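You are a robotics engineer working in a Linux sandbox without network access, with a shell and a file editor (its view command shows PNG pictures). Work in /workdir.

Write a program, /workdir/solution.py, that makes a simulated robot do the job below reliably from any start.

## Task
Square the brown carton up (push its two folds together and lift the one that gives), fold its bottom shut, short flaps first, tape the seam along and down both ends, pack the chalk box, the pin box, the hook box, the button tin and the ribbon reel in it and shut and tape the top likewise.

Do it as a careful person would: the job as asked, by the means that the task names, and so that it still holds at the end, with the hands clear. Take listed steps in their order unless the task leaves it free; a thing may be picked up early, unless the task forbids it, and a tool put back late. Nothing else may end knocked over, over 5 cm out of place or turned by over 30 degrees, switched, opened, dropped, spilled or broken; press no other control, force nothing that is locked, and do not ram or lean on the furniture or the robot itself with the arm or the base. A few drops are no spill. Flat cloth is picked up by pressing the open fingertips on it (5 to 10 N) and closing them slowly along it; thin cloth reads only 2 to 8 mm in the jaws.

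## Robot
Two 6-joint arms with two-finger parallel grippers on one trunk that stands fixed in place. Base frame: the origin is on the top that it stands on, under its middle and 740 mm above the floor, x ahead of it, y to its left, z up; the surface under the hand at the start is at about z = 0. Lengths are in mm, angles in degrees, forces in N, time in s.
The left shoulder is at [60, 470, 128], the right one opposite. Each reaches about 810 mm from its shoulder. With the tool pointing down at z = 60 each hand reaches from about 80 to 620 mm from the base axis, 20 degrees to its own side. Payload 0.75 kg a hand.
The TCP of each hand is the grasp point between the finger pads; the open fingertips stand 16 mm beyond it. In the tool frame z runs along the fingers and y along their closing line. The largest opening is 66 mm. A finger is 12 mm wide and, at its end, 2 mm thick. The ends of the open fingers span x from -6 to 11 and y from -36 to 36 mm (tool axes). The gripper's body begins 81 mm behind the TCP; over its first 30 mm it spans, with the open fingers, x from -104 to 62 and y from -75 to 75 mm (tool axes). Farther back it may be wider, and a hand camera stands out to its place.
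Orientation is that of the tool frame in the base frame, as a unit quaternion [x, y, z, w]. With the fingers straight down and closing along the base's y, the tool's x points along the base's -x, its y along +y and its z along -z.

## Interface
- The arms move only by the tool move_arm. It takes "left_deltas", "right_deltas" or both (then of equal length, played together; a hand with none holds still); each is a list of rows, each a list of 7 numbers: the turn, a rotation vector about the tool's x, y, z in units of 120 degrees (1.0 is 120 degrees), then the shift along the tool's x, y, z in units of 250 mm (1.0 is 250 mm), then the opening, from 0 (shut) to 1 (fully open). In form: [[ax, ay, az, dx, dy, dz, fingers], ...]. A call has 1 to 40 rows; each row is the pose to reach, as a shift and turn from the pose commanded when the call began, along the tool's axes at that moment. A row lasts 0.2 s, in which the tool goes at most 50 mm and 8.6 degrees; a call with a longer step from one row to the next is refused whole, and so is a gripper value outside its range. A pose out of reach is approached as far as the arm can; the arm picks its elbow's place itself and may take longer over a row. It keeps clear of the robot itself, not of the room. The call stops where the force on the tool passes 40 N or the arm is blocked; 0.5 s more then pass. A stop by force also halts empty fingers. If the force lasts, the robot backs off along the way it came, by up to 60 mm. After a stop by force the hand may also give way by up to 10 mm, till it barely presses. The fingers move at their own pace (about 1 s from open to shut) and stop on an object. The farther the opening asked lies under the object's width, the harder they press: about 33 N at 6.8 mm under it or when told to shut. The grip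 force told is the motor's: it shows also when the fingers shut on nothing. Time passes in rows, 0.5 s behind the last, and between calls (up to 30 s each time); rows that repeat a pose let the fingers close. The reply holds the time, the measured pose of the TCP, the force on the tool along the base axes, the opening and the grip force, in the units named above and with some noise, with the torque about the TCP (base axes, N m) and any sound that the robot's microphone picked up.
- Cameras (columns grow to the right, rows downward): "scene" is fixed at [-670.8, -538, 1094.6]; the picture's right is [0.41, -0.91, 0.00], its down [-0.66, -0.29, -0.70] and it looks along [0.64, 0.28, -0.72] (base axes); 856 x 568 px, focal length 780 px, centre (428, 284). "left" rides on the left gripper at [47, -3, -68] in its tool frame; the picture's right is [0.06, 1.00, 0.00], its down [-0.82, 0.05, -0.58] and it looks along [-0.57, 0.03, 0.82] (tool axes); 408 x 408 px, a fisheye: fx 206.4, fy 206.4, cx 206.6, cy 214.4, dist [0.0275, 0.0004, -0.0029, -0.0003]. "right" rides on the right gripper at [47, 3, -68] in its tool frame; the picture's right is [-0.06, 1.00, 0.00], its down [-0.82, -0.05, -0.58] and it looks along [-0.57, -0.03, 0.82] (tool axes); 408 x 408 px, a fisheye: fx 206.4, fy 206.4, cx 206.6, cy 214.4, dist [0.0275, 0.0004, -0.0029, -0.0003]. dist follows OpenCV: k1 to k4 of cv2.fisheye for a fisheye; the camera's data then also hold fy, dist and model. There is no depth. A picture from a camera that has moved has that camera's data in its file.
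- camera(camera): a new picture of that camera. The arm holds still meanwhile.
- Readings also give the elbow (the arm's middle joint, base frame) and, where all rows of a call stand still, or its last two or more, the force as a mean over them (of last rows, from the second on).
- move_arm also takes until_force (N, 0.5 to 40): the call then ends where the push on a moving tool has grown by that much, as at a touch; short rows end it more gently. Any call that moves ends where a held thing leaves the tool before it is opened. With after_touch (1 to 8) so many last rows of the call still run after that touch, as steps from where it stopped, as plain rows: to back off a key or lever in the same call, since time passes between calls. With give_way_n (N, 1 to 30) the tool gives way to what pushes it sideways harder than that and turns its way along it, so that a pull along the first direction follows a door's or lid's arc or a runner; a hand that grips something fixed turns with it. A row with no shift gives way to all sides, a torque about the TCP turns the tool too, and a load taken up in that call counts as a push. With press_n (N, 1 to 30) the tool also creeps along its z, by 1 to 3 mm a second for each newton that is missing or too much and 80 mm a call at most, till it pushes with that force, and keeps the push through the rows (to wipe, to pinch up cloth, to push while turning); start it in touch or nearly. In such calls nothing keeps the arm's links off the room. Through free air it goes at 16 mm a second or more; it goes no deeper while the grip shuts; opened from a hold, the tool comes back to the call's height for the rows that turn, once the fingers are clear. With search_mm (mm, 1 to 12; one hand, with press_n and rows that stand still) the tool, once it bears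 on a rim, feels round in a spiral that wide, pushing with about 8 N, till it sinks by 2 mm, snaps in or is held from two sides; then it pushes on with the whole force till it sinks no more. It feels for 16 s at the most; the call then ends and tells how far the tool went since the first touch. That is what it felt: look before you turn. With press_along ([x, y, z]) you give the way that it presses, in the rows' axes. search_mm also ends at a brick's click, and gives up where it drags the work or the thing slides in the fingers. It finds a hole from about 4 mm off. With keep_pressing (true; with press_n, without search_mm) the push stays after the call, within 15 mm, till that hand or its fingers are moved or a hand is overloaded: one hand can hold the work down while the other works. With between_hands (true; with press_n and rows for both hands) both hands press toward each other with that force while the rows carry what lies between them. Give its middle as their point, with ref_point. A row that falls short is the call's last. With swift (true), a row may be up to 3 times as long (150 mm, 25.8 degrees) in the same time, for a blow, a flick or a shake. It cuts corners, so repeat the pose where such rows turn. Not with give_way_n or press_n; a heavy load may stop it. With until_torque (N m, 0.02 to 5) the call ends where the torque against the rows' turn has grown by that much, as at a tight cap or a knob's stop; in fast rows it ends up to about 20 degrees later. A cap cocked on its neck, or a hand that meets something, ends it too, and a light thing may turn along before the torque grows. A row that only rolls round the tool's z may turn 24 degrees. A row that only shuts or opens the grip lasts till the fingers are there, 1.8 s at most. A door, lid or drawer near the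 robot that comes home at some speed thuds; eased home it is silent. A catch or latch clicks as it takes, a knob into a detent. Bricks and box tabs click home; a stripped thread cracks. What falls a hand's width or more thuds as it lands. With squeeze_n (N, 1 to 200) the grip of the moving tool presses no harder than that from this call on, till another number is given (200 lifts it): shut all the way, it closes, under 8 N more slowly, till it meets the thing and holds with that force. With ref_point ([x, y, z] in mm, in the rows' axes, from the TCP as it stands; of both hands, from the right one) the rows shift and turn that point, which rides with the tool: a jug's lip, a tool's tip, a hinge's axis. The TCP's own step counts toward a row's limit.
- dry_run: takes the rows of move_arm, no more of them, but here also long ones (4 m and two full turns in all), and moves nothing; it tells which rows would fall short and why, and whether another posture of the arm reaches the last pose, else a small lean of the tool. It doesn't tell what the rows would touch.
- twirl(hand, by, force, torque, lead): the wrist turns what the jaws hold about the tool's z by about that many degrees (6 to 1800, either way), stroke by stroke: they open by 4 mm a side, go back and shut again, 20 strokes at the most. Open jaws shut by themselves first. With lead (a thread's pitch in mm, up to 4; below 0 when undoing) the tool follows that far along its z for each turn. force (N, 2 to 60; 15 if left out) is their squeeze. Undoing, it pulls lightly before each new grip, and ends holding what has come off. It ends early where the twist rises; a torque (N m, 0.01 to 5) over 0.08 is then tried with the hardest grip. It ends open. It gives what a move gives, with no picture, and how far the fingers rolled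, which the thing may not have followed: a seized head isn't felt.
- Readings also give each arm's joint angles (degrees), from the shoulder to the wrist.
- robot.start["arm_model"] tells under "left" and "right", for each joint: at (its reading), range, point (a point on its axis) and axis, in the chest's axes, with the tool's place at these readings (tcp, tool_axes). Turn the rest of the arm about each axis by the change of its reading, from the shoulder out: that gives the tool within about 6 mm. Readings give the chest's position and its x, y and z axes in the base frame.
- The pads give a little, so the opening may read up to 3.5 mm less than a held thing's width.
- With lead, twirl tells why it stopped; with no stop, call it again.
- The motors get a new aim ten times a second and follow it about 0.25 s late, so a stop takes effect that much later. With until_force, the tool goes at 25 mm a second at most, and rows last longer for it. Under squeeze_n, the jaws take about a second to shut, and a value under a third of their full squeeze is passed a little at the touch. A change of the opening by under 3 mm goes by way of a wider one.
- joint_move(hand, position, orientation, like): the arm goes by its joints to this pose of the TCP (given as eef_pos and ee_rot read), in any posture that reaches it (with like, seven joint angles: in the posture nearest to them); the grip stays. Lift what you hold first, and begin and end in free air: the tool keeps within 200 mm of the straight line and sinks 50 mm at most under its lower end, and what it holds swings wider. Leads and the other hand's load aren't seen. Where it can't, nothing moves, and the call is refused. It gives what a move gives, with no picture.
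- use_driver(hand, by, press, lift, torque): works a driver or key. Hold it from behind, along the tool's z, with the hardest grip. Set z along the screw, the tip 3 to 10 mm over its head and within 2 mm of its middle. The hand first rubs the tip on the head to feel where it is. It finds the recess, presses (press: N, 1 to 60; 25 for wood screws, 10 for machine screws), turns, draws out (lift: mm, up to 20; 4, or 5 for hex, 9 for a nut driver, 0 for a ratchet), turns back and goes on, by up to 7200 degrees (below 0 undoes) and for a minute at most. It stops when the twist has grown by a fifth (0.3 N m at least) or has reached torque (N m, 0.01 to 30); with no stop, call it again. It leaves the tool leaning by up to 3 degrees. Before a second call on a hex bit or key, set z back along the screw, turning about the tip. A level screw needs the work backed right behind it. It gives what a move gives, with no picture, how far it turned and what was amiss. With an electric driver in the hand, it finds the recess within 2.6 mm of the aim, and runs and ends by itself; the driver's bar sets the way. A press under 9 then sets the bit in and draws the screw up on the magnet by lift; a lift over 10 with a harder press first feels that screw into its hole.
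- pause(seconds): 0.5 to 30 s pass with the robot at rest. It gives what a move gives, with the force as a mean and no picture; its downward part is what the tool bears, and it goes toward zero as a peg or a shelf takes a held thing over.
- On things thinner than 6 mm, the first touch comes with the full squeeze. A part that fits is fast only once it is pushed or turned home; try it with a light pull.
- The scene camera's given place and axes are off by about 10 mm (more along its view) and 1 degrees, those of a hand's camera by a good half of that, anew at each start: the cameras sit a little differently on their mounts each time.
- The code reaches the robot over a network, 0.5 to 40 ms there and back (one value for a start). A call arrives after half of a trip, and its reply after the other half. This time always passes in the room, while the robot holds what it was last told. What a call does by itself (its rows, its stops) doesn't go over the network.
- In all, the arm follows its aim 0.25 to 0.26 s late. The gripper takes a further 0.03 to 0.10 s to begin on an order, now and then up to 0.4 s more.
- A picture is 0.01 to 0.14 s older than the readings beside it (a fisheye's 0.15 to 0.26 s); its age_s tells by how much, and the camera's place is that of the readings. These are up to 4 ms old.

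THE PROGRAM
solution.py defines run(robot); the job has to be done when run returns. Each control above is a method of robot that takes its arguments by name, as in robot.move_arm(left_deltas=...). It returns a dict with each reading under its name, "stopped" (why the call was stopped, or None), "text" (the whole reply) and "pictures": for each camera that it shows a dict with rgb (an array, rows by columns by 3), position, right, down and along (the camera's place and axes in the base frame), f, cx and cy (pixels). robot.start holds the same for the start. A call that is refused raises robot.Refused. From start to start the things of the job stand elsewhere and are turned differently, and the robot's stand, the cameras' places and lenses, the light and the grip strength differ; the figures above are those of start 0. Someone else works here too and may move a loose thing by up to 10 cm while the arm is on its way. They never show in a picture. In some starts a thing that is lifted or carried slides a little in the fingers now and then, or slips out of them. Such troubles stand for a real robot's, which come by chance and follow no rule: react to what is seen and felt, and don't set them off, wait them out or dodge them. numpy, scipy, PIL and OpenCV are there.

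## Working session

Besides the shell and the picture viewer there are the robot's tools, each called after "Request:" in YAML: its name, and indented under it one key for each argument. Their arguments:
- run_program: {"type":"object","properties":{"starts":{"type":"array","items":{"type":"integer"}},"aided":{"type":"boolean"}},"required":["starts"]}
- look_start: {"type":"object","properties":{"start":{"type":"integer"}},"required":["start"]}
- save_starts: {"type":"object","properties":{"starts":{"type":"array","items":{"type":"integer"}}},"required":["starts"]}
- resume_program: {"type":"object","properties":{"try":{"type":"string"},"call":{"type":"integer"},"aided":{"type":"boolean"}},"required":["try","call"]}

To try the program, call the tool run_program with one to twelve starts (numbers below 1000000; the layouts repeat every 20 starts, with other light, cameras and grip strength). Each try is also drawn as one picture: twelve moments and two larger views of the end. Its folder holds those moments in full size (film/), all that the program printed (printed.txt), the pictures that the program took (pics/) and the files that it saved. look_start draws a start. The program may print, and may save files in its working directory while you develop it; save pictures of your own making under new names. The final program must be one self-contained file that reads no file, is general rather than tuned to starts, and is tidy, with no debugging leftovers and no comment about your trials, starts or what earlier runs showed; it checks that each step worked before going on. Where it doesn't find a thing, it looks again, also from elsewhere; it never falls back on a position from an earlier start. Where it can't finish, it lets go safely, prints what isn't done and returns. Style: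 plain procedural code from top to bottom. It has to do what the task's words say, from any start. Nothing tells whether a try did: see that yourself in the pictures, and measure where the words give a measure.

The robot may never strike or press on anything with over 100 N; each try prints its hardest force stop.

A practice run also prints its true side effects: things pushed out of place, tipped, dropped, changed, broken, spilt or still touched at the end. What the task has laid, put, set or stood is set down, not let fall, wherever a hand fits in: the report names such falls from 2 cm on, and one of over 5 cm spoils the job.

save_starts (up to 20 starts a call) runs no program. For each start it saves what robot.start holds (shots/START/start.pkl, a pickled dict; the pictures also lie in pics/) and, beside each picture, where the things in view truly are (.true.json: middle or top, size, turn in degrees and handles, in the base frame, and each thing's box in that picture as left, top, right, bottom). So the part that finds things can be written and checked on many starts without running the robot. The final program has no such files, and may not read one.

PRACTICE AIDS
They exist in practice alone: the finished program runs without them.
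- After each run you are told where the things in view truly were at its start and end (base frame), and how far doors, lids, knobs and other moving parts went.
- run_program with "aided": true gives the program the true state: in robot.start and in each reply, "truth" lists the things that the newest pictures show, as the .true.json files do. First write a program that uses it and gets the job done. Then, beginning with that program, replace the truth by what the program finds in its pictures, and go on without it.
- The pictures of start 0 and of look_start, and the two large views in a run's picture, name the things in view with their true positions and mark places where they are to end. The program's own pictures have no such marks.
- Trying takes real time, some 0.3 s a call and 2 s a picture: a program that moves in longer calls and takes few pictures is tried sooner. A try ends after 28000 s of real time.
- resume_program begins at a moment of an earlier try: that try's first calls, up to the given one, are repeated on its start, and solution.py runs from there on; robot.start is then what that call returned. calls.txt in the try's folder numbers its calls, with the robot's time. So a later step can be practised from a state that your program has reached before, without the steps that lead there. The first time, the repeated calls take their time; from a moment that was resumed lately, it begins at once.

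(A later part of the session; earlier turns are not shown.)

```bash
cd /workdir && cat src/p1.py
```

```text
"""Squares the brown carton up, tapes its bottom, packs the five trimmings and tapes its top.

Lengths are in mm, angles in degrees, forces in N. A Pose is a point and a rotation matrix in the base frame.
For the carton, a runs along the seam (away from the robot) and b across it (to the left).
"""
import re
from collections import namedtuple
from itertools import combinations
from types import SimpleNamespace

import cv2
import numpy as np
from scipy.spatial.transform import Rotation

X, Y, Z = np.eye(3)
LEFT, RIGHT = 'left', 'right'
Pose = namedtuple('Pose', 'p R')
rig = SimpleNamespace()  # the robot, its last reading, its errors, and what each hand was last told


class Trouble(Exception):
    """A step did not work."""


# ---------------------------------------------------------------- geometry

def sin(angle):
    return np.sin(np.radians(angle))


def cos(angle):
    return np.cos(np.radians(angle))


def tan(angle):
    return np.tan(np.radians(angle))


def unit(vector):
    return np.asarray(vector, float) / np.linalg.norm(vector)


def level(vector):
    return np.array([vector[0], vector[1], 0.])


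def heading(vector):
    return np.degrees(np.arctan2(vector[1], vector[0]))


def wrapped(angle, period=360):
    return (angle + period / 2) % period - period / 2


def turn_by(vector):
    return cv2.Rodrigues(np.radians(vector))[0]


def turn(axis, angle):
    return turn_by(unit(axis) * angle)


def turn_vector(R):
    return np.degrees(Rotation.from_matrix(R).as_rotvec())


def placed(x, y, yaw):
    return Pose(np.array([x, y, 0.]), turn(Z, yaw))


def yaw_of(pose):
    return heading(pose.R[:, 0])


def alike(pose, other):
    """A pose turned by half turns so that it lies as the other does."""
    return placed(*pose.p[:2], yaw_of(other) + wrapped(yaw_of(pose) - yaw_of(other), 180))


def local(pose, x=0., y=0., z=0.):
    return pose.p + pose.R @ [x, y, z]


def shifted(pose, shift):
    return Pose(pose.p + shift, pose.R)


def chained(first, *others):
    """Each pose taken in the frame of the one before."""
    for pose in others:
        first = Pose(local(first, *pose.p), first.R @ pose.R)
    return first


def inverse(pose):
    return Pose(-pose.R.T @ pose.p, pose.R.T)


def between(start, end, share):
    return Pose(start.p + (end.p - start.p) * share, start.R @ turn_by(turn_vector(start.R.T @ end.R) * share))


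def apart(one, other):
    """Distance and angle between two poses."""
    return np.linalg.norm(one.p - other.p), np.linalg.norm(turn_vector(one.R.T @ other.R))


def pointing(fingers, camera_side):
    """Tool orientation with the fingers along one direction and the camera towards another."""
    z = unit(fingers)
    x = unit(camera_side - z * (camera_side @ z))
    return np.column_stack([x, np.cross(z, x), z])


def slanted(toward, angle, camera_side):
    """Fingers down, but slanted by an angle towards a level direction."""
    return pointing(unit(toward) * sin(angle) - Z * cos(angle), camera_side)


def tips_at(point, R):
    return Pose(point - R[:, 2] * 16, R)


DOWN = pointing(-Z, -X)

# ---------------------------------------------------------------- the arms

SHOULDER = {LEFT: np.array([60., 470., 128.]), RIGHT: np.array([60., -470., 128.])}
MIRROR = {LEFT: -1, RIGHT: 1}
UPPER_ARM, FOREARM, HAND_LENGTH = np.array([60., 0., 300.]), 300., 199.7
JOINT_MIN = np.array([-175., -104., 2., -175., -105., -175.])
JOINT_MAX = np.array([175., 70., 178., 175., 126., 175.])
HAND_CORNERS = np.array([(-104, y, -81) for y in (-21, 21)] + [(62, y, -53) for y in (-15, 15)]
                        + [(x, y, z) for x in (-18, 18) for y in (-75, 75) for z in (-81, -111)], float)
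FULL_OPENING = 66.
PARKED = Pose(np.array([260., 220., 300.]), DOWN)  # for the left hand
PAST_SHOULDER = Pose(np.array([335., -470., 390.]), slanted(X, 12, -X))  # clear of the leaflet, and the held gun of the arm


def joints_for(hand, pose):
    """The six joint angles for a tool pose; those of a stretched arm if it is too far."""
    wrist = pose.p - pose.R[:, 2] * HAND_LENGTH - SHOULDER[hand]
    upper = np.linalg.norm(UPPER_ARM)
    span = min(np.linalg.norm(wrist), upper + FOREARM - 0.01)
    azimuth, polar = heading(wrist), np.degrees(np.arccos(unit(wrist)[2]))
    at_shoulder = np.degrees(np.arccos((upper ** 2 + span ** 2 - FOREARM ** 2) / (2 * upper * span)))
    at_wrist = np.degrees(np.arccos((FOREARM ** 2 + span ** 2 - upper ** 2) / (2 * FOREARM * span)))
    lift = polar - at_shoulder - np.degrees(np.arctan2(UPPER_ARM[0], UPPER_ARM[2]))
    M = (turn(Z, azimuth) @ turn(Y, polar + at_wrist)).T @ pose.R
    side = MIRROR[hand]
    return np.array([side * azimuth, lift, polar + at_wrist - lift, side * heading(M[:, 2]),
                     np.degrees(np.arccos(np.clip(M[2, 2], -1, 1))), side * heading([-M[2, 0], M[2, 1]])])


def pose_for(hand, q):
    side = MIRROR[hand]
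    upper = turn(Z, side * q[0]) @ turn(Y, q[1])
    fore = upper @ turn(Y, q[2])
    R = fore @ turn(Z, side * q[3]) @ turn(Y, q[4]) @ turn(Z, side * q[5])
    return Pose(SHOULDER[hand] + upper @ UPPER_ARM + fore[:, 2] * FOREARM + R[:, 2] * HAND_LENGTH, R)


def joint_room(hand, pose):
    """Degrees left to the nearest joint limit, to a stretched arm, or till the left upper arm leans back to the wall."""
    q = joints_for(hand, pose)
    return min((q - JOINT_MIN).min(), (JOINT_MAX - q).min(), q[2] - 25, q[1] + 18 if hand == LEFT else np.inf)


def base_room(hand, pose):
    """How much nearer to the arm's own base the hand may come."""
    return np.linalg.norm((pose.p + HAND_CORNERS @ pose.R.T - SHOULDER[hand])[:, :2], axis=1).min() - 112


def softness(hand, point):
    """Millimetres that the arm gives upwards for each newton."""
    return np.clip((np.linalg.norm(level(point - SHOULDER[hand])) - 90) / 330, 0.2, 1.2)


def bent(hand, pose, offsets):
    """Where the tool gets to from a pose if the joints turn on by these angles."""
    q = joints_for(hand, pose)
    old, new = pose_for(hand, q), pose_for(hand, q + offsets)
    return Pose(pose.p + new.p - old.p, new.R)


def pose_of(hand):
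    """Where the tool truly is: its reading, corrected for the joints' errors."""
    read = Pose(np.array(rig.reading[hand + '_eef_pos'], float), Rotation.from_quat(rig.reading[hand + '_ee_rot']).as_matrix())
    return bent(hand, read, rig.error[hand][:6])


def tips_of(hand):
    return local(pose_of(hand), z=16)


def force_on(hand):
    return np.array(rig.reading[hand + '_contact_force'], float)


def width_of(hand):
    return rig.reading[hand + '_width']


def camera_pose(shot):
    axes = np.column_stack([shot['right'], shot['down'], shot['along']])
    return Pose(np.array(shot['position'], float), Rotation.from_matrix(axes).as_matrix())


def connect(robot):
    rig.robot, rig.reading = robot, robot.start
    rig.error = {hand: np.zeros(12) for hand in SHOULDER}  # of the six joints, then of the camera's turn and place
    rig.aim = {hand: pose_of(hand) for hand in SHOULDER}
    rig.opening = {hand: FULL_OPENING for hand in SHOULDER}
    rig.mount, rig.heard = {}, []
    rig.taken = {}  # for a hand that carries something, the pose in which it took it
    rig.gun_home = None  # that pose for the tape gun when it was first taken
    for hand, tool in rig.aim.items():
        camera = camera_pose(robot.start['pictures'][hand])
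        rig.mount[hand] = Pose(tool.R.T @ (camera.p - tool.p), tool.R.T @ camera.R)


def listen(reply):
    """Tape rips as it is laid, and snaps where a strip ends."""
    rig.heard += re.findall(r'\b(?:rip|snap)\b', ' '.join(re.findall(r'^heard(.*)', reply['text'], re.MULTILINE)))


def rows_for(hand, path):
    (p0, R0), *told = [bent(hand, pose, -rig.error[hand][:6]) for pose in [rig.aim[hand]] + path]
    opening = min(1., rig.opening[hand] / FULL_OPENING)
    return [[*map(float, turn_vector(R0.T @ R) / 120), *map(float, R0.T @ (p - p0) / 250), float(opening)] for p, R in told]


def play(paths, hold=0, may_stop=False, **options):
    """Sends one pose a row to each hand. Tells whether it ran to its end; an unforeseen stop is Trouble.

    After a stop both arms aim at where they stand. A row that is just out of reach ends a call, and the next one goes on."""
    count = max(len(path) for path in paths.values()) + hold
    paths = {hand: (path + path[-1:] * count)[:count] for hand, path in paths.items()}
    while all(paths.values()):
        lead_in = in_steps({hand: [rig.aim[hand], path[0]] for hand, path in paths.items()}, 45, 8)
        paths = {hand: lead_in[hand] + path[1:] for hand, path in paths.items()}
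        rig.reading = rig.robot.move_arm(**{hand + '_deltas': rows_for(hand, path[:40]) for hand, path in paths.items()}, **options)
        stopped, text = rig.reading['stopped'], rig.reading['text']
        listen(rig.reading)
        short = re.search(r'(\w+) hand out of reach.*?row (\d+).*?short by ([\d.]+)', text)
        played = int(short[2]) if short else 40
        for hand, path in paths.items():
            rig.aim[hand], paths[hand] = path[:played][-1], path[played:]
        if stopped:
            rig.aim = {hand: pose_of(hand) for hand in SHOULDER}
        elif short:
            hand, gap = short[1], float(short[3])
            rig.aim[hand] = between(rig.aim[hand], pose_of(hand), gap / max(gap, apart(rig.aim[hand], pose_of(hand))[0], 1))
            stopped = 'a place is out of reach' if gap > 6 else None
        if stopped and (may_stop or 'until_force' in options):
            return False
        if stopped:
            raise Trouble(stopped)
    return True


def in_steps(ways, mm, deg):
    """Divides the hands' ways, each a list of poses, into common steps of at most mm and deg."""
    paths = {hand: [] for hand in ways}
    for leg in range(min(len(way) for way in ways.values()) - 1):
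        lengths = np.array([apart(way[leg], way[leg + 1]) for way in ways.values()])
        count = max(1, int(np.ceil((lengths / [mm, deg]).max())))
        for hand, way in ways.items():
            paths[hand] += [between(way[leg], way[leg + 1], (row + 1) / count) for row in range(count)]
    return paths


def move(left=None, right=None, mm=30., deg=7., **options):
    """Straight lines through a pose or a list of poses for each hand."""
    ways = {hand: [rig.aim[hand]] + (goal if isinstance(goal, list) else [goal])
            for hand, goal in ((LEFT, left), (RIGHT, right)) if goal is not None}
    return play(in_steps(ways, mm, deg), **options)


def joint_path(hand, start, goal):
    first, last = joints_for(hand, start), joints_for(hand, goal)
    if last[2] < 13:
        raise Trouble('a place is out of reach')
    fine = [start] + [pose_for(hand, q) for q in np.linspace(first, last, 21)[1:]]
    count = int(np.ceil(20 * (np.array([apart(*pair) for pair in zip(fine, fine[1:])]) / [40, 7.5]).max())) + 1
    return [pose_for(hand, q) for q in np.linspace(first, last, count + 1)[1:]]


def swing(left=None, right=None, **options):
    """Goes by the joints, so that the wrist never meets its limit. The right hand passes its shoulder high up."""
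    paths = {}
    if left is not None:
        paths[LEFT] = joint_path(LEFT, rig.aim[LEFT], left)
    if right is not None:
        stops = [rig.aim[RIGHT], right]
        if (stops[0].p[1] - PAST_SHOULDER.p[1]) * (right.p[1] - PAST_SHOULDER.p[1]) < -2500:
            stops.insert(1, PAST_SHOULDER)
        paths[RIGHT] = [pose for leg in zip(stops, stops[1:]) for pose in joint_path(RIGHT, *leg)]
    return play(paths, **options)


def nudge(hand, shift, **options):
    return move(**{hand: shifted(rig.aim[hand], shift)}, **options)


def settle(*hands):
    """Takes up what the soft joints lag behind their aim."""
    goals = {hand: rig.aim[hand] for hand in hands}
    rig.aim.update({hand: pose_of(hand) for hand in hands})
    move(**goals, hold=1)


def follow(left=None, right=None, mm=12., deg=7., most=22.):
    """Like move, but step by step, aiming beyond each pose by as much as a load holds the soft arm back."""
    ways = {hand: [rig.aim[hand]] + way for hand, way in ((LEFT, left), (RIGHT, right)) if way}
    lead = {hand: np.zeros(3) for hand in ways}
    for poses in zip(*in_steps(ways, mm, deg).values()):
        move(**{hand: shifted(pose, lead[hand]) for hand, pose in zip(ways, poses)}, mm=10)
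        for hand, pose in zip(ways, poses):
            lead[hand] += 0.6 * (pose.p - pose_of(hand).p)
            lead[hand] *= most / max(most, np.linalg.norm(lead[hand]))


def touch(hand, height):
    """Feels down for what should stop the tool at a height, and once more if it stops early. Returns how much higher it is."""
    goal = Pose(level(rig.aim[hand].p), rig.aim[hand].R)
    for _ in range(2):
        move(**{hand: goal}, mm=min(5, 5 * softness(hand, goal.p + Z * height)), until_force=4)
        rig.aim[hand] = Pose(rig.aim[hand].p, goal.R)
        if pose_of(hand).p[2] < height + 8:
            break
    return pose_of(hand).p[2] - height


def press_down(hand, force):
    """Lowers a hand that is at most a little above something till it bears on it, without shoving it aside."""
    start = tips_of(hand)
    for _ in range(9):
        missing, drift = force - force_on(hand)[2], level(tips_of(hand) - start)
        if missing < 1 and np.linalg.norm(drift) < 2.5:
            return
        nudge(hand, -drift - Z * np.clip(missing * 0.6, 3, 7) * (missing > 0), mm=7)


def set_jaws(hand, opening, **options):
    rig.opening[hand] = opening
    play({hand: [rig.aim[hand]]}, hold=5, **options)


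def wait(seconds):
    rig.reading = rig.robot.pause(seconds=seconds)


def take_hold(hand, name, width, force):
    """Shuts the jaws on a thing that is to be carried."""
    set_jaws(hand, 0, squeeze_n=force)
    if not -6 < width_of(hand) - width < 8:
        raise Trouble(f'the hand has not got the {name}')
    rig.taken[hand] = Pose(pose_of(hand).p, rig.aim[hand].R)


def put_back(hand):
    grasp = rig.taken[hand]
    swing(**{hand: shifted(grasp, Z * 190)})
    move(**{hand: shifted(grasp, Z * 70)}, hold=1)
    settle(hand)
    move(**{hand: grasp}, mm=8, hold=1, may_stop=True)
    settle(hand)
    set_jaws(hand, min(FULL_OPENING, width_of(hand) + 32))
    del rig.taken[hand]
    nudge(hand, Z * 120)


def withdraw(hands=(LEFT, RIGHT)):
    """Frees the hands and lifts them, away from the camera pole. What they carry goes back where it lay."""
    rig.taken = {hand: grasp for hand, grasp in rig.taken.items() if width_of(hand) > 12}
    for hand in hands:
        rig.aim[hand] = pose_of(hand)
        if hand not in rig.taken:
            rig.opening[hand] = min(FULL_OPENING, width_of(hand) + 14)
    play({hand: [rig.aim[hand]] for hand in hands}, hold=3, may_stop=True)
    for hand in hands:
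        nudge(hand, Z * np.clip(250 - rig.aim[hand].p[2], 110 if hand in rig.taken else 20, 200), mm=20, may_stop=True)
        if hand == LEFT:
            swing(left=PARKED, may_stop=True)
        else:
            nudge(RIGHT, -Y * np.clip(200 + rig.aim[RIGHT].p[1], 0, 100), mm=20, may_stop=True)
        if hand in rig.taken:
            put_back(hand)


def tried(step, *arguments, hands=(LEFT, RIGHT)):
    """Returns a step's result, or else True. After Trouble it withdraws the hands and returns None."""
    try:
        return step(*arguments) or True
    except Trouble as trouble:
        print(f'Setback: {trouble}.')
        withdraw(hands)
        return None


def retried(step, *arguments, hands=(LEFT, RIGHT)):
    """Gives a step that begins with a look three tries."""
    return tried(step, *arguments, hands=hands) or tried(step, *arguments, hands=hands) or step(*arguments)
```

```bash
cd /workdir && sed -n 1,430p src/p3.py
```

```text
# ---------------------------------------------------------------- sliding things about

WORK = placed(200, -20, 15)  # where both hands reach the carton and the tape gun passes the camera pole
STATIONS = [(x, y) for x in range(130, 251, 15) for y in range(180, 331, 15)]  # for the board, left of the carton


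def drag(ways, force):
    """Presses the fingertips of one or both hands on a thing and slides it along their ways. It takes two hands to turn it."""
    swing(**{hand: shifted(way[0], Z * 70) for hand, way in ways.items()})
    move(**{hand: shifted(way[0], Z * 20) for hand, way in ways.items()})
    settle(*ways)
    for hand, way in ways.items():
        if abs(touch(hand, way[0].p[2])) > 14:
            raise Trouble('the fingertips have come down on something else')
    give = {hand: Z * (rig.aim[hand].p[2] - way[0].p[2]) for hand, way in ways.items()}
    push = dict.fromkeys(ways, 0.)
    paths = {hand: ways[hand][:1] * 3 + path + path[-1:] * 2 for hand, path in in_steps(ways, 30, 6).items()}
    for step in range(1, min(map(len, paths.values()))):
        for hand, path in paths.items():
            push[hand] += np.clip(force - force_on(hand)[2], -10, 10) * 0.8
            give[hand] += 0.7 * level(path[step - 1].p - pose_of(hand).p) * (step > 2)
        if not move(**{hand: shifted(path[step], give[hand] - Z * push[hand] * softness(hand, path[step].p))
                       for hand, path in paths.items()}, mm=11, deg=3, may_stop=True):
            break
    move(**{hand: [Pose(pose_of(hand).p + Z * rise, rig.aim[hand].R) for rise in (5, 70)] for hand in ways})


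def fingers_on(hand, pose, spot, side):
    """Fingertips on a spot of a thing with the camera towards one of its sides; they slant where that helps the arm."""
    point, side = local(pose, *spot), pose.R @ side
    inward = level(SHOULDER[hand] - point)
    slant = np.interp(np.linalg.norm(inward), [170, 300, 500, 600], [22, 0, 0, -18]) * (side @ unit(inward))
    return tips_at(point, slanted(side, slant, side))


def slide(hand, spot, side, way, opening, force):
    """Drags a thing by one spot through a list of its poses."""
    rig.opening[hand] = opening
    drag({hand: [fingers_on(hand, pose, spot, side) for pose in way]}, force)


def towards_shoulder(hand, pose, spot):
    return pose.R.T @ unit(level(SHOULDER[hand] - local(pose, *spot)))


def gap_to(name, item, points):
    """Level distance of points from an item's outline."""
    size = ITEMS[name]
    offset = ((points - item.p) @ item.R)[..., :2]
    if size.round:
        return np.linalg.norm(offset, axis=-1) - size.width / 2
    beyond = np.abs(offset) - [size.length / 2, size.width / 2]
    return np.linalg.norm(np.maximum(beyond, 0), axis=-1) + np.minimum(beyond.max(axis=-1), 0)


def flap_room(pose, box):
    """How far the hand's body is from the open carton."""
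    return (np.abs((pose.p + HAND_CORNERS @ pose.R.T - box.p) @ box.R) - [HALF_LENGTH, 140, 168]).max(axis=1).min()


def free_spot(board, items, way, box):
    """A place on the board with room for two fingertips, from which a pull does not turn it; and the camera's side."""
    travel = board.R.T @ (way[-1].p - board.p)

    def worth(spot):
        tips = spot + np.outer([-32, 32], X)
        room = [(BOARD[:2] - np.abs(tips[:, :2])).min() + 10, 24]
        room += [gap_to(name, item, board.p + tips @ board.R.T).min() for name, item in items.items()]
        return min(room) - 0.001 * abs(np.cross(spot, travel)[2]) - 0.01 * np.linalg.norm(spot[:2])

    def arm_room(spot, side):
        poses = [fingers_on(LEFT, pose, spot, side) for pose in way]
        room = [min(2 * joint_room(LEFT, shifted(pose, Z * 70)) - 6, base_room(LEFT, pose)) for pose in poses]
        return min(0, *room, *[0.5 * flap_room(pose, box) - 5 for pose in poses if box]) + 0.5 * board.R[:, 1] @ (Y - X) * side[1]

    spots = sorted((np.array([x, y, BOARD[2]]) for x in range(-100, 101, 10) for y in range(-70, 71, 5)), key=worth)
    return max(((spot, side) for spot in spots[-150:] for side in (Y, -Y)), key=lambda choice: worth(choice[0]) + arm_room(*choice))


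def carried(items, board, place):
    """Where the items come to lie when the board is moved."""
    R = place.R @ board.R.T
    return {name: Pose(place.p + R @ (item.p - board.p), R @ item.R) if item.p[2] > 0 else item for name, item in items.items()}


def outline(pose, first, last, half_width):
    corners = [local(pose, x, y * half_width) for x, y in ((first, -1), (last, -1), (last, 1), (first, 1), (first, -1))]
    return np.vstack([np.linspace(*side, 12) for side in zip(corners, corners[1:])])


def board_room(board, items, taken):
    """The board's least clearance from the points taken, the pole, the left arm's base and the back of the table."""
    beyond = np.abs((np.vstack([taken, [[48, 0, 0], [34, 34, 0], [0, 48, 0]]]) - board.p) @ board.R)[:, :2] - BOARD[:2]
    edge = outline(board, -BOARD[0], BOARD[0], BOARD[1])
    room = [beyond.max(axis=1).min(), (np.interp(edge[:, 1], [190, 260], [375, 320]) - edge[:, 0]).min()]
    return min(room + [gap_to(name, item, SHOULDER[LEFT]) - 95 for name, item in items.items()])


def slide_board(board, items, worth, enough, stations, box=None):
    """Slides the board to where it is worth most, till it is worth enough; returns it and the items as they then lie."""
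    for attempt in range(5):
        places = [placed(x, y, yaw_of(board)) for x, y in stations]
        if worth(board, items) > enough:
            return board, items
        goal = max(places, key=lambda place: worth(place, carried(items, board, place)) - 0.02 * apart(place, board)[0])
        if worth(board, items) > worth(goal, carried(items, board, goal)) - 4 - 3 * attempt:
            return board, items
        way = [board, goal]
        if apart(board, goal)[0] > 150:
            low = min(way, key=lambda pose: pose.p[1])
            way.insert(1, placed(min(low.p[0], 215), max(low.p[1], 110), yaw_of(board)))
        slid = tried(slide, LEFT, *free_spot(board, items, way, box), way, 62, 16)
        board, items = slid and tried(see_goods, goal, items) or see_goods(board, items)
    raise Trouble('the board does not slide to its place')


def clear_board(board, items):
    """Makes room for squaring the carton up."""
    taken = np.vstack([outline(SQUARING, -140, 260, 122), outline(WORK, -HALF_LENGTH, HALF_LENGTH, HALF_WIDTH + 30)])
    under_hand = outline(SQUARING, -285, -235, 42)

    def worth(place, goods):
        return min(25, board_room(place, goods, taken), *[gap_to(name, item, under_hand).min() for name, item in goods.items()])

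    return slide_board(board, items, worth, 8, STATIONS)[0]


def return_board(home, board):
    slide_board(*see_goods(board, []), lambda place, items: -apart(place, home)[0], -15, [home.p[:2]])


# ---------------------------------------------------------------- squaring up

SQUARING = placed(183, -45, -121)  # the wall that lies on the table, with the flat carton between pole and leaflet


def turning_grip(way):
    """The right hand's way on the flat carton: as far from the left fold as the arm's base, the pole and the leaflet allow."""
    def poses(x, y):
        return [tips_at(local(pose, x, y, 13), SQUARING.R @ slanted(X, 3, X)) for pose in way]

    def worth(spot):
        room = [min(base_room(RIGHT, pose) - 15, pose.p[0] - 70, 215 - pose.p[0]) for pose in poses(*spot)]
        return spot[0] + 10 * min(0, *room)

    return poses(*max(((x, y) for x in range(60, 221, 20) for y in range(-80, 81, 20) if x > 130 or abs(y) > 50), key=worth))


def bring_sleeve(sleeve):
    """Slides the flat carton, whose x runs from its left fold to its right one, to where it is squared up."""
    for attempt in range(5):
        distance, angle = apart(sleeve, SQUARING)
        if distance < 9 + 2 * attempt and angle < 4 + attempt:
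            return sleeve
        if sleeve.p[1] < -230:
            way = [sleeve, placed(70 + 0.4 * sleeve.p[0], -205, yaw_of(sleeve))]
            spot = [-35, 0, 12]
            tried(slide, RIGHT, spot, towards_shoulder(RIGHT, sleeve, spot), way, FULL_OPENING, 10)
        else:
            way = [sleeve, SQUARING]
            if sleeve.p[1] < -140:
                way.insert(1, placed(148, -130, (yaw_of(sleeve) + 3 * yaw_of(SQUARING)) / 4))
            rig.opening.update(left=0, right=0)
            tried(drag, {LEFT: [tips_at(local(pose, -90, 5, 9), SQUARING.R @ slanted(X, 33, -X)) for pose in way],
                         RIGHT: turning_grip(way)}, 10)
            nudge(LEFT, Z * 80 + Y * 130)
        sleeve, _ = see_sleeve(way[-1], [2])
    raise Trouble('the flat carton does not slide to its place')


def squeeze_folds(u, start, force):
    """The right hand pushes the carton against the left one, keeping its height and line, till it bears with a force."""
    backstop = pose_of(LEFT).p
    for _ in range(24):
        off = start.p - pose_of(RIGHT).p
        push = force_on(RIGHT) @ u
        if push > force or off @ u > 65:
            return push > force
        given, backstop = level(backstop - pose_of(LEFT).p), pose_of(LEFT).p
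        move(left=shifted(rig.aim[LEFT], given * 2 + u * 1.5 * (push > 5)),
             right=shifted(rig.aim[RIGHT], -u * (3 if push > 5 else 6) + (off - u * (off @ u)) * 0.8), mm=5)
    return False


def lift_fold(force):
    """Lifts the right fold round the left one, keeping up the squeeze, till it gives; else lays it down again."""
    span, way_back = np.linalg.norm(tips_of(RIGHT) - tips_of(LEFT)), []
    for _ in range(16):
        line = tips_of(RIGHT) - tips_of(LEFT)
        if np.linalg.norm(line) < span - 7:
            return True
        along = unit(line)
        way_back.insert(0, Pose(pose_of(RIGHT).p - along * 6, rig.aim[RIGHT].R))
        nudge(RIGHT, unit(Z - along * along[2]) * 12 - along * np.clip(force - force_on(RIGHT) @ along, -4, 4) * 0.7, mm=7)
    move(right=way_back, mm=15)
    return False


def open_sleeve(sleeve, angle, height):
    """Pushes the two folds together and lifts the right one till the walls stand about square. Returns their right hinge.

    A flat carton gives most readily where the right fingertip meets it at the height of the crease."""
    u, v = sleeve.R[:, 0], sleeve.R[:, 1]
    flat = angle < 8
    left = tips_at(local(sleeve, -126, -12), slanted(u, 42, -v))
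    right = tips_at(local(sleeve, 132 + 151 * cos(angle), -12, 0 if flat else 151 * sin(angle) - 3), slanted(-u, 4, u))
    rig.opening.update(left=0, right=0)
    swing(left=shifted(left, Z * 100), right=shifted(right, Z * 100))
    move(left=shifted(left, Z * 25), right=shifted(right, Z * 25))
    settle(LEFT, RIGHT)
    touch(LEFT, left.p[2])
    left = Pose(left.p + Z * (pose_of(LEFT).p[2] - 4 - left.p[2]), left.R)
    if flat:
        touch(RIGHT, right.p[2])
        right = Pose(right.p + Z * (pose_of(RIGHT).p[2] + height - right.p[2]), right.R)
    move(left=left, right=right, hold=1)
    settle(RIGHT)
    squeezed = squeeze_folds(u, right, 23 if flat else 5)
    fold = Pose(pose_of(RIGHT).p - level(pose_of(LEFT).p), right.R)
    if not squeezed or flat and not lift_fold(26):
        move(**{hand: [Pose(pose_of(hand).p + u * away + Z * rise, rig.aim[hand].R) for rise in (3, 100)]
                for hand, away in ((LEFT, -6), (RIGHT, 6))}, mm=20)
        raise Trouble('the fold does not give')
    backstop, reached = level(pose_of(LEFT).p), np.degrees(np.arcsin(min(1, tips_of(RIGHT)[2] / 150)))
    left = Pose(backstop + Z * left.p[2] + u * 6, left.R)
    for now in [step for step in (20, 30, 45, 60, 75) if step > reached + 5] + [84]:
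        arc = 150 * (u * (cos(now) - cos(angle)) + Z * (sin(now) - sin(angle)))
        move(left=left, right=shifted(fold, backstop + arc - u * 6), mm=8, hold=1)
    return level(pose_of(LEFT).p) + u * 238


def overbend(hinge, u):
    """Leans the walls over as far as they go, so that they spring back to square. Returns the pose of the wall below."""
    R = slanted(u, 26, u)

    def at(angle, sink):
        return tips_at(hinge + 153 * (u * cos(angle) + Z * sin(angle)) + u * 6 - Z * (6 + sink), R)

    move(right=[at(90, 0), at(97, 8)], deg=4, mm=8, hold=1)
    out = shifted(rig.aim[LEFT], Z * 40 - u * 30)
    move(left=[out, shifted(out, Z * 130 - u * 80)], mm=20)
    move(right=[at(105, 10), at(115, 10)], mm=8)
    for _ in range(3):
        if tips_of(RIGHT)[2] > 119:
            move(right=[at(angle, 10) for angle in (125, 135, 150) if at(angle, 10).p[2] < rig.aim[RIGHT].p[2]], mm=5, until_force=15)
    hinge = level(pose_of(RIGHT).p + R[:, 2] * 16) + u * 102
    wait(25)
    move(right=[at(angle, min(8, (angle - 110) / 2)) for angle in (130, 120, 110, 100, 88, 76)], mm=10)
    nudge(RIGHT, Z * 80 + u * 20)
    return placed(*(hinge - u * 112)[:2], heading(u))


def square_up():
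    """Returns the pose of the wall that the opened carton lies on, and the angle of the walls."""
    sleeve, angle = see_sleeve(placed(150, -270, -100), [2], sure=False)
    for height in (7.5, 5, 9, 7, 3):
        if angle < 8:
            sleeve = bring_sleeve(sleeve)
        opened = tried(lambda: overbend(open_sleeve(sleeve, angle, height), sleeve.R[:, 0]))
        sleeve, angle = see_sleeve(opened or sleeve, [90, 55, 25, 2] if opened else [2, 25, 55, 90])
        if abs(angle - 92) < 16:
            return sleeve, angle
    raise Trouble('the carton does not stay square')


def push_past_pole(sleeve, angle):
    """Pushes the opened carton along till the right hand can get at its bottom flaps."""
    for _ in range(3):
        u = sleeve.R[:, 0]
        travel = (sleeve.p[1] + 170) / -u[1]
        if travel - 150 * cos(angle) < 10:
            return sleeve, angle
        start = tips_at(local(sleeve, -134, 0, 30), slanted(u, 45, -u))
        rig.opening[LEFT] = FULL_OPENING
        swing(left=shifted(start, Z * 60 - u * 20))
        move(left=start)
        settle(LEFT)
        nudge(LEFT, u * (travel + 18), mm=12, hold=1)
        nudge(LEFT, Z * 110 + Y * 230 + X * 60)
        sleeve, angle = see_sleeve(shifted(sleeve, u * travel), [80])
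    raise Trouble('the carton does not slide past the camera pole')


def stand_on_top(sleeve, angle):
    """Takes the lying carton by its upper bottom flap and stands it at the work place, bottom up."""
    centre = local(sleeve, 151 * cos(angle), 0, 151 * sin(angle) - 73)
    hold = np.array([np.clip(48 - 90 * cos(angle), 20, 40), -100., 77.])
    grip = pointing([-sin(35) * cos(12), cos(35) * cos(12), -sin(12)], X)
    grasp = Pose(centre + sleeve.R @ hold, sleeve.R @ grip)
    before = shifted(grasp, grasp.R[:, 2] * -58)
    rig.opening[RIGHT] = FULL_OPENING
    swing(right=Pose(before.p + Z * 35 - Y * 45, pointing(grasp.R[:, 2] - Z * 0.3, grasp.R[:, 0])))
    move(right=before)
    settle(RIGHT)
    move(right=grasp, hold=1)
    set_jaws(RIGHT, 0, squeeze_n=200)
    if width_of(RIGHT) < 1:
        raise Trouble('the hand has not got the flap')
    swivel = wrapped(yaw_of(WORK) + 180 - yaw_of(sleeve))
    path = []
    for tipped, moved, turned in ((20, 0, 0), (45, 0, 0), (70, 0.3, 0), (90, 0.75, 0.2), (90, 1, 0.6), (90, 1, 1)):
        R = turn(Z, swivel * turned) @ sleeve.R @ turn(X, -tipped)
        point = level(centre) * (1 - moved) + WORK.p * moved + Z * (120 * sin(tipped) + 79 * cos(tipped) + 20)
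        path.append(Pose(point + R @ hold, R @ turn(X, min(12, tipped / 5)) @ grip))
    move(right=path, mm=20, deg=6)
    settle(RIGHT)
    nudge(RIGHT, -Z * 20, mm=6, hold=1)
    set_jaws(RIGHT, 40)
    nudge(RIGHT, Z * 70)


def stand_up(sleeve, angle):
    for _ in range(3):
        tried(lambda: stand_on_top(*push_past_pole(sleeve, angle)))
        if tried(see_carton, WORK, BOTTOM_UP, UP):
            return
        sleeve, angle = see_sleeve(sleeve, [90, 70])
    raise Trouble('the carton does not stand')


# ---------------------------------------------------------------- flaps

def on_both_sides(at, steps):
    """Poses for both hands; side is 1 for the left hand and -1 for the right one."""
    return {hand: [at(side, *np.atleast_1d(step)) for step in steps] for hand, side in ((LEFT, 1), (RIGHT, -1))}


def swing_both(at, step):
    swing(**{hand: way[0] for hand, way in on_both_sides(at, [step]).items()})


def spread_long_flaps(box, middle, last):
    """Bends them outwards, which makes room for the hands. Each open hand straddles a flap."""
    def at(side, angle, rise=0):
        out = box.R[:, 1] * side
        tip = (local(box, 0, 73 * side, middle + LONG_CREASE + rise)
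               + 45 * (Z * cos(angle) + out * sin(angle)) + 3 * (Z * sin(angle) - out * cos(angle)))
        return tips_at(tip + 33 * (out * cos(10) - Z * sin(10)), slanted(-out, 10, box.R[:, 0]))

    rig.opening.update(left=FULL_OPENING, right=FULL_OPENING)
    swing_both(at, (-25, 70))
    move(**on_both_sides(at, [(-25, 50)]))
    settle(LEFT, RIGHT)
    move(**on_both_sides(at, [(-25, 5)]), mm=15)
    settle(LEFT, RIGHT)
    move(**on_both_sides(at, np.linspace(-10, last, 8)), mm=7, hold=1)
    wait(2)
    move(**on_both_sides(at, [last - 25, last - 50, (last - 65, 20), (last - 65, 80)]), mm=15)


# fingertips on their way round a short flap: inwards from the crease, height over it, slant of the hand. At first the
# finger's back overhangs the flap's edge like a wedge, which presses the carton on the table.
SHORT_FLAP_ARC = [(-45, 54, -20), (-22, 50, -20), (0, 40, -20), (16, 30, -12), (32, 17, 2), (42, 2, 16), (43, -14, 16),
                  (34, -30, 10), (22, -40, 4)]


def fold_short_flaps(box, middle):
    """Both at once, and far down into the carton, so that they spring back level."""
    def at(side, inwards, height, slant):
        out, own = box.R[:, 0] * side, box.R[:, 1] * side
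        return tips_at(local(box, (110 - inwards) * side, 0, middle + SHORT_CREASE + height),
                       pointing(-Z - out * tan(slant) - own * tan(19), own))

    rig.opening.update(left=0, right=0)
    swing_both(at, (-40, 115, -20))
    move(**on_both_sides(at, SHORT_FLAP_ARC[:1]))
    settle(LEFT, RIGHT)
    follow(**on_both_sides(at, SHORT_FLAP_ARC[1:]))
    wait(14)
    move(**on_both_sides(at, [(34, -25, 10), (44, 0, 14), (44, 40, 14), (30, 115, 0)]), mm=12)


def bring_to_work(box, middle, flaps):
    """Both hands pinch the spread long flaps and slide the carton to the work place. The left hand keeps its hold."""
    def at(side, place, angles, back=0):
        out, angle = place.R[:, 1] * side, -angles[0 if side > 0 else 1]
        R = slanted(-out, 20, place.R[:, 0])
        return Pose(local(place, 0, 77 * side, middle + LONG_CREASE) + (Z * cos(angle) + out * sin(angle)) * 54 - R[:, 2] * back, R)

    def both(*where):
        return {LEFT: [at(1, *where)], RIGHT: [at(-1, *where)]}

    rig.opening.update(left=56, right=56)
    swing(at(1, box, flaps, 75), at(-1, box, flaps, 75))
    move(**both(box, flaps, 48))
    settle(LEFT, RIGHT)
    move(**both(box, flaps), mm=15)
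    move(**both(box, (-20, -20)), mm=8, hold=1)
    settle(LEFT, RIGHT)
    rig.opening.update(left=0, right=0)
    play({hand: [rig.aim[hand]] for hand in SHOULDER}, hold=5, squeeze_n=200)
    follow(**{hand: way * 3 for hand, way in both(WORK, (-20, -20)).items()}, deg=3)
    let_go_of_flap(RIGHT)
    nudge(LEFT, -Z * 6)
    return WORK


def let_go_of_flap(hand):
    set_jaws(hand, 40)
    nudge(hand, rig.aim[hand].R[:, 2] * -70)


# a fingertip on its way round a long flap: distance from the seam, height over the crease, slant of the hand
LONG_FLAP_ARC = [(168, -5, 15), (148, 2, 18), (135, 22, 22), (112, 42, 27), (88, 54, 30), (64, 54, 33), (44, 42, 35),
                 (35, 24, 35), (33, 10, 35), (33, -2, 35)]


def fold_long_flaps(box, middle):
    """One after the other. The right hand stays astride the edge, a finger on its flap and one backing the wall."""
    def at(side, across, height, slant):
        a, out = box.R[:, 0], box.R[:, 1] * side
        tip = local(box, 0, across * side, middle + LONG_CREASE + height)
        if side > 0:
            return tips_at(tip, slanted(-out, slant, out))
        R = turn(Z, -15) @ slanted(-out, slant + 10, -a)
        return tips_at(tip - R[:, 1] * 34, R)

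    for hand, side in ((RIGHT, -1), (LEFT, 1)):
        if width_of(hand) < 12:
            let_go_of_flap(hand)
        rig.opening[hand] = FULL_OPENING
        swing(**{hand: at(side, 175, 110, 15)})
        move(**{hand: at(side, *LONG_FLAP_ARC[0])})
        settle(hand)
        move(**{hand: [at(side, *step) for step in LONG_FLAP_ARC]}, mm=8, deg=3, hold=1)
        press_down(hand, 14 if hand == RIGHT else 6)
    wait(5)
    move(left=[at(1, *step) for step in LONG_FLAP_ARC[-2:-6:-1] + [(88, 80, 34)]], mm=15)
```

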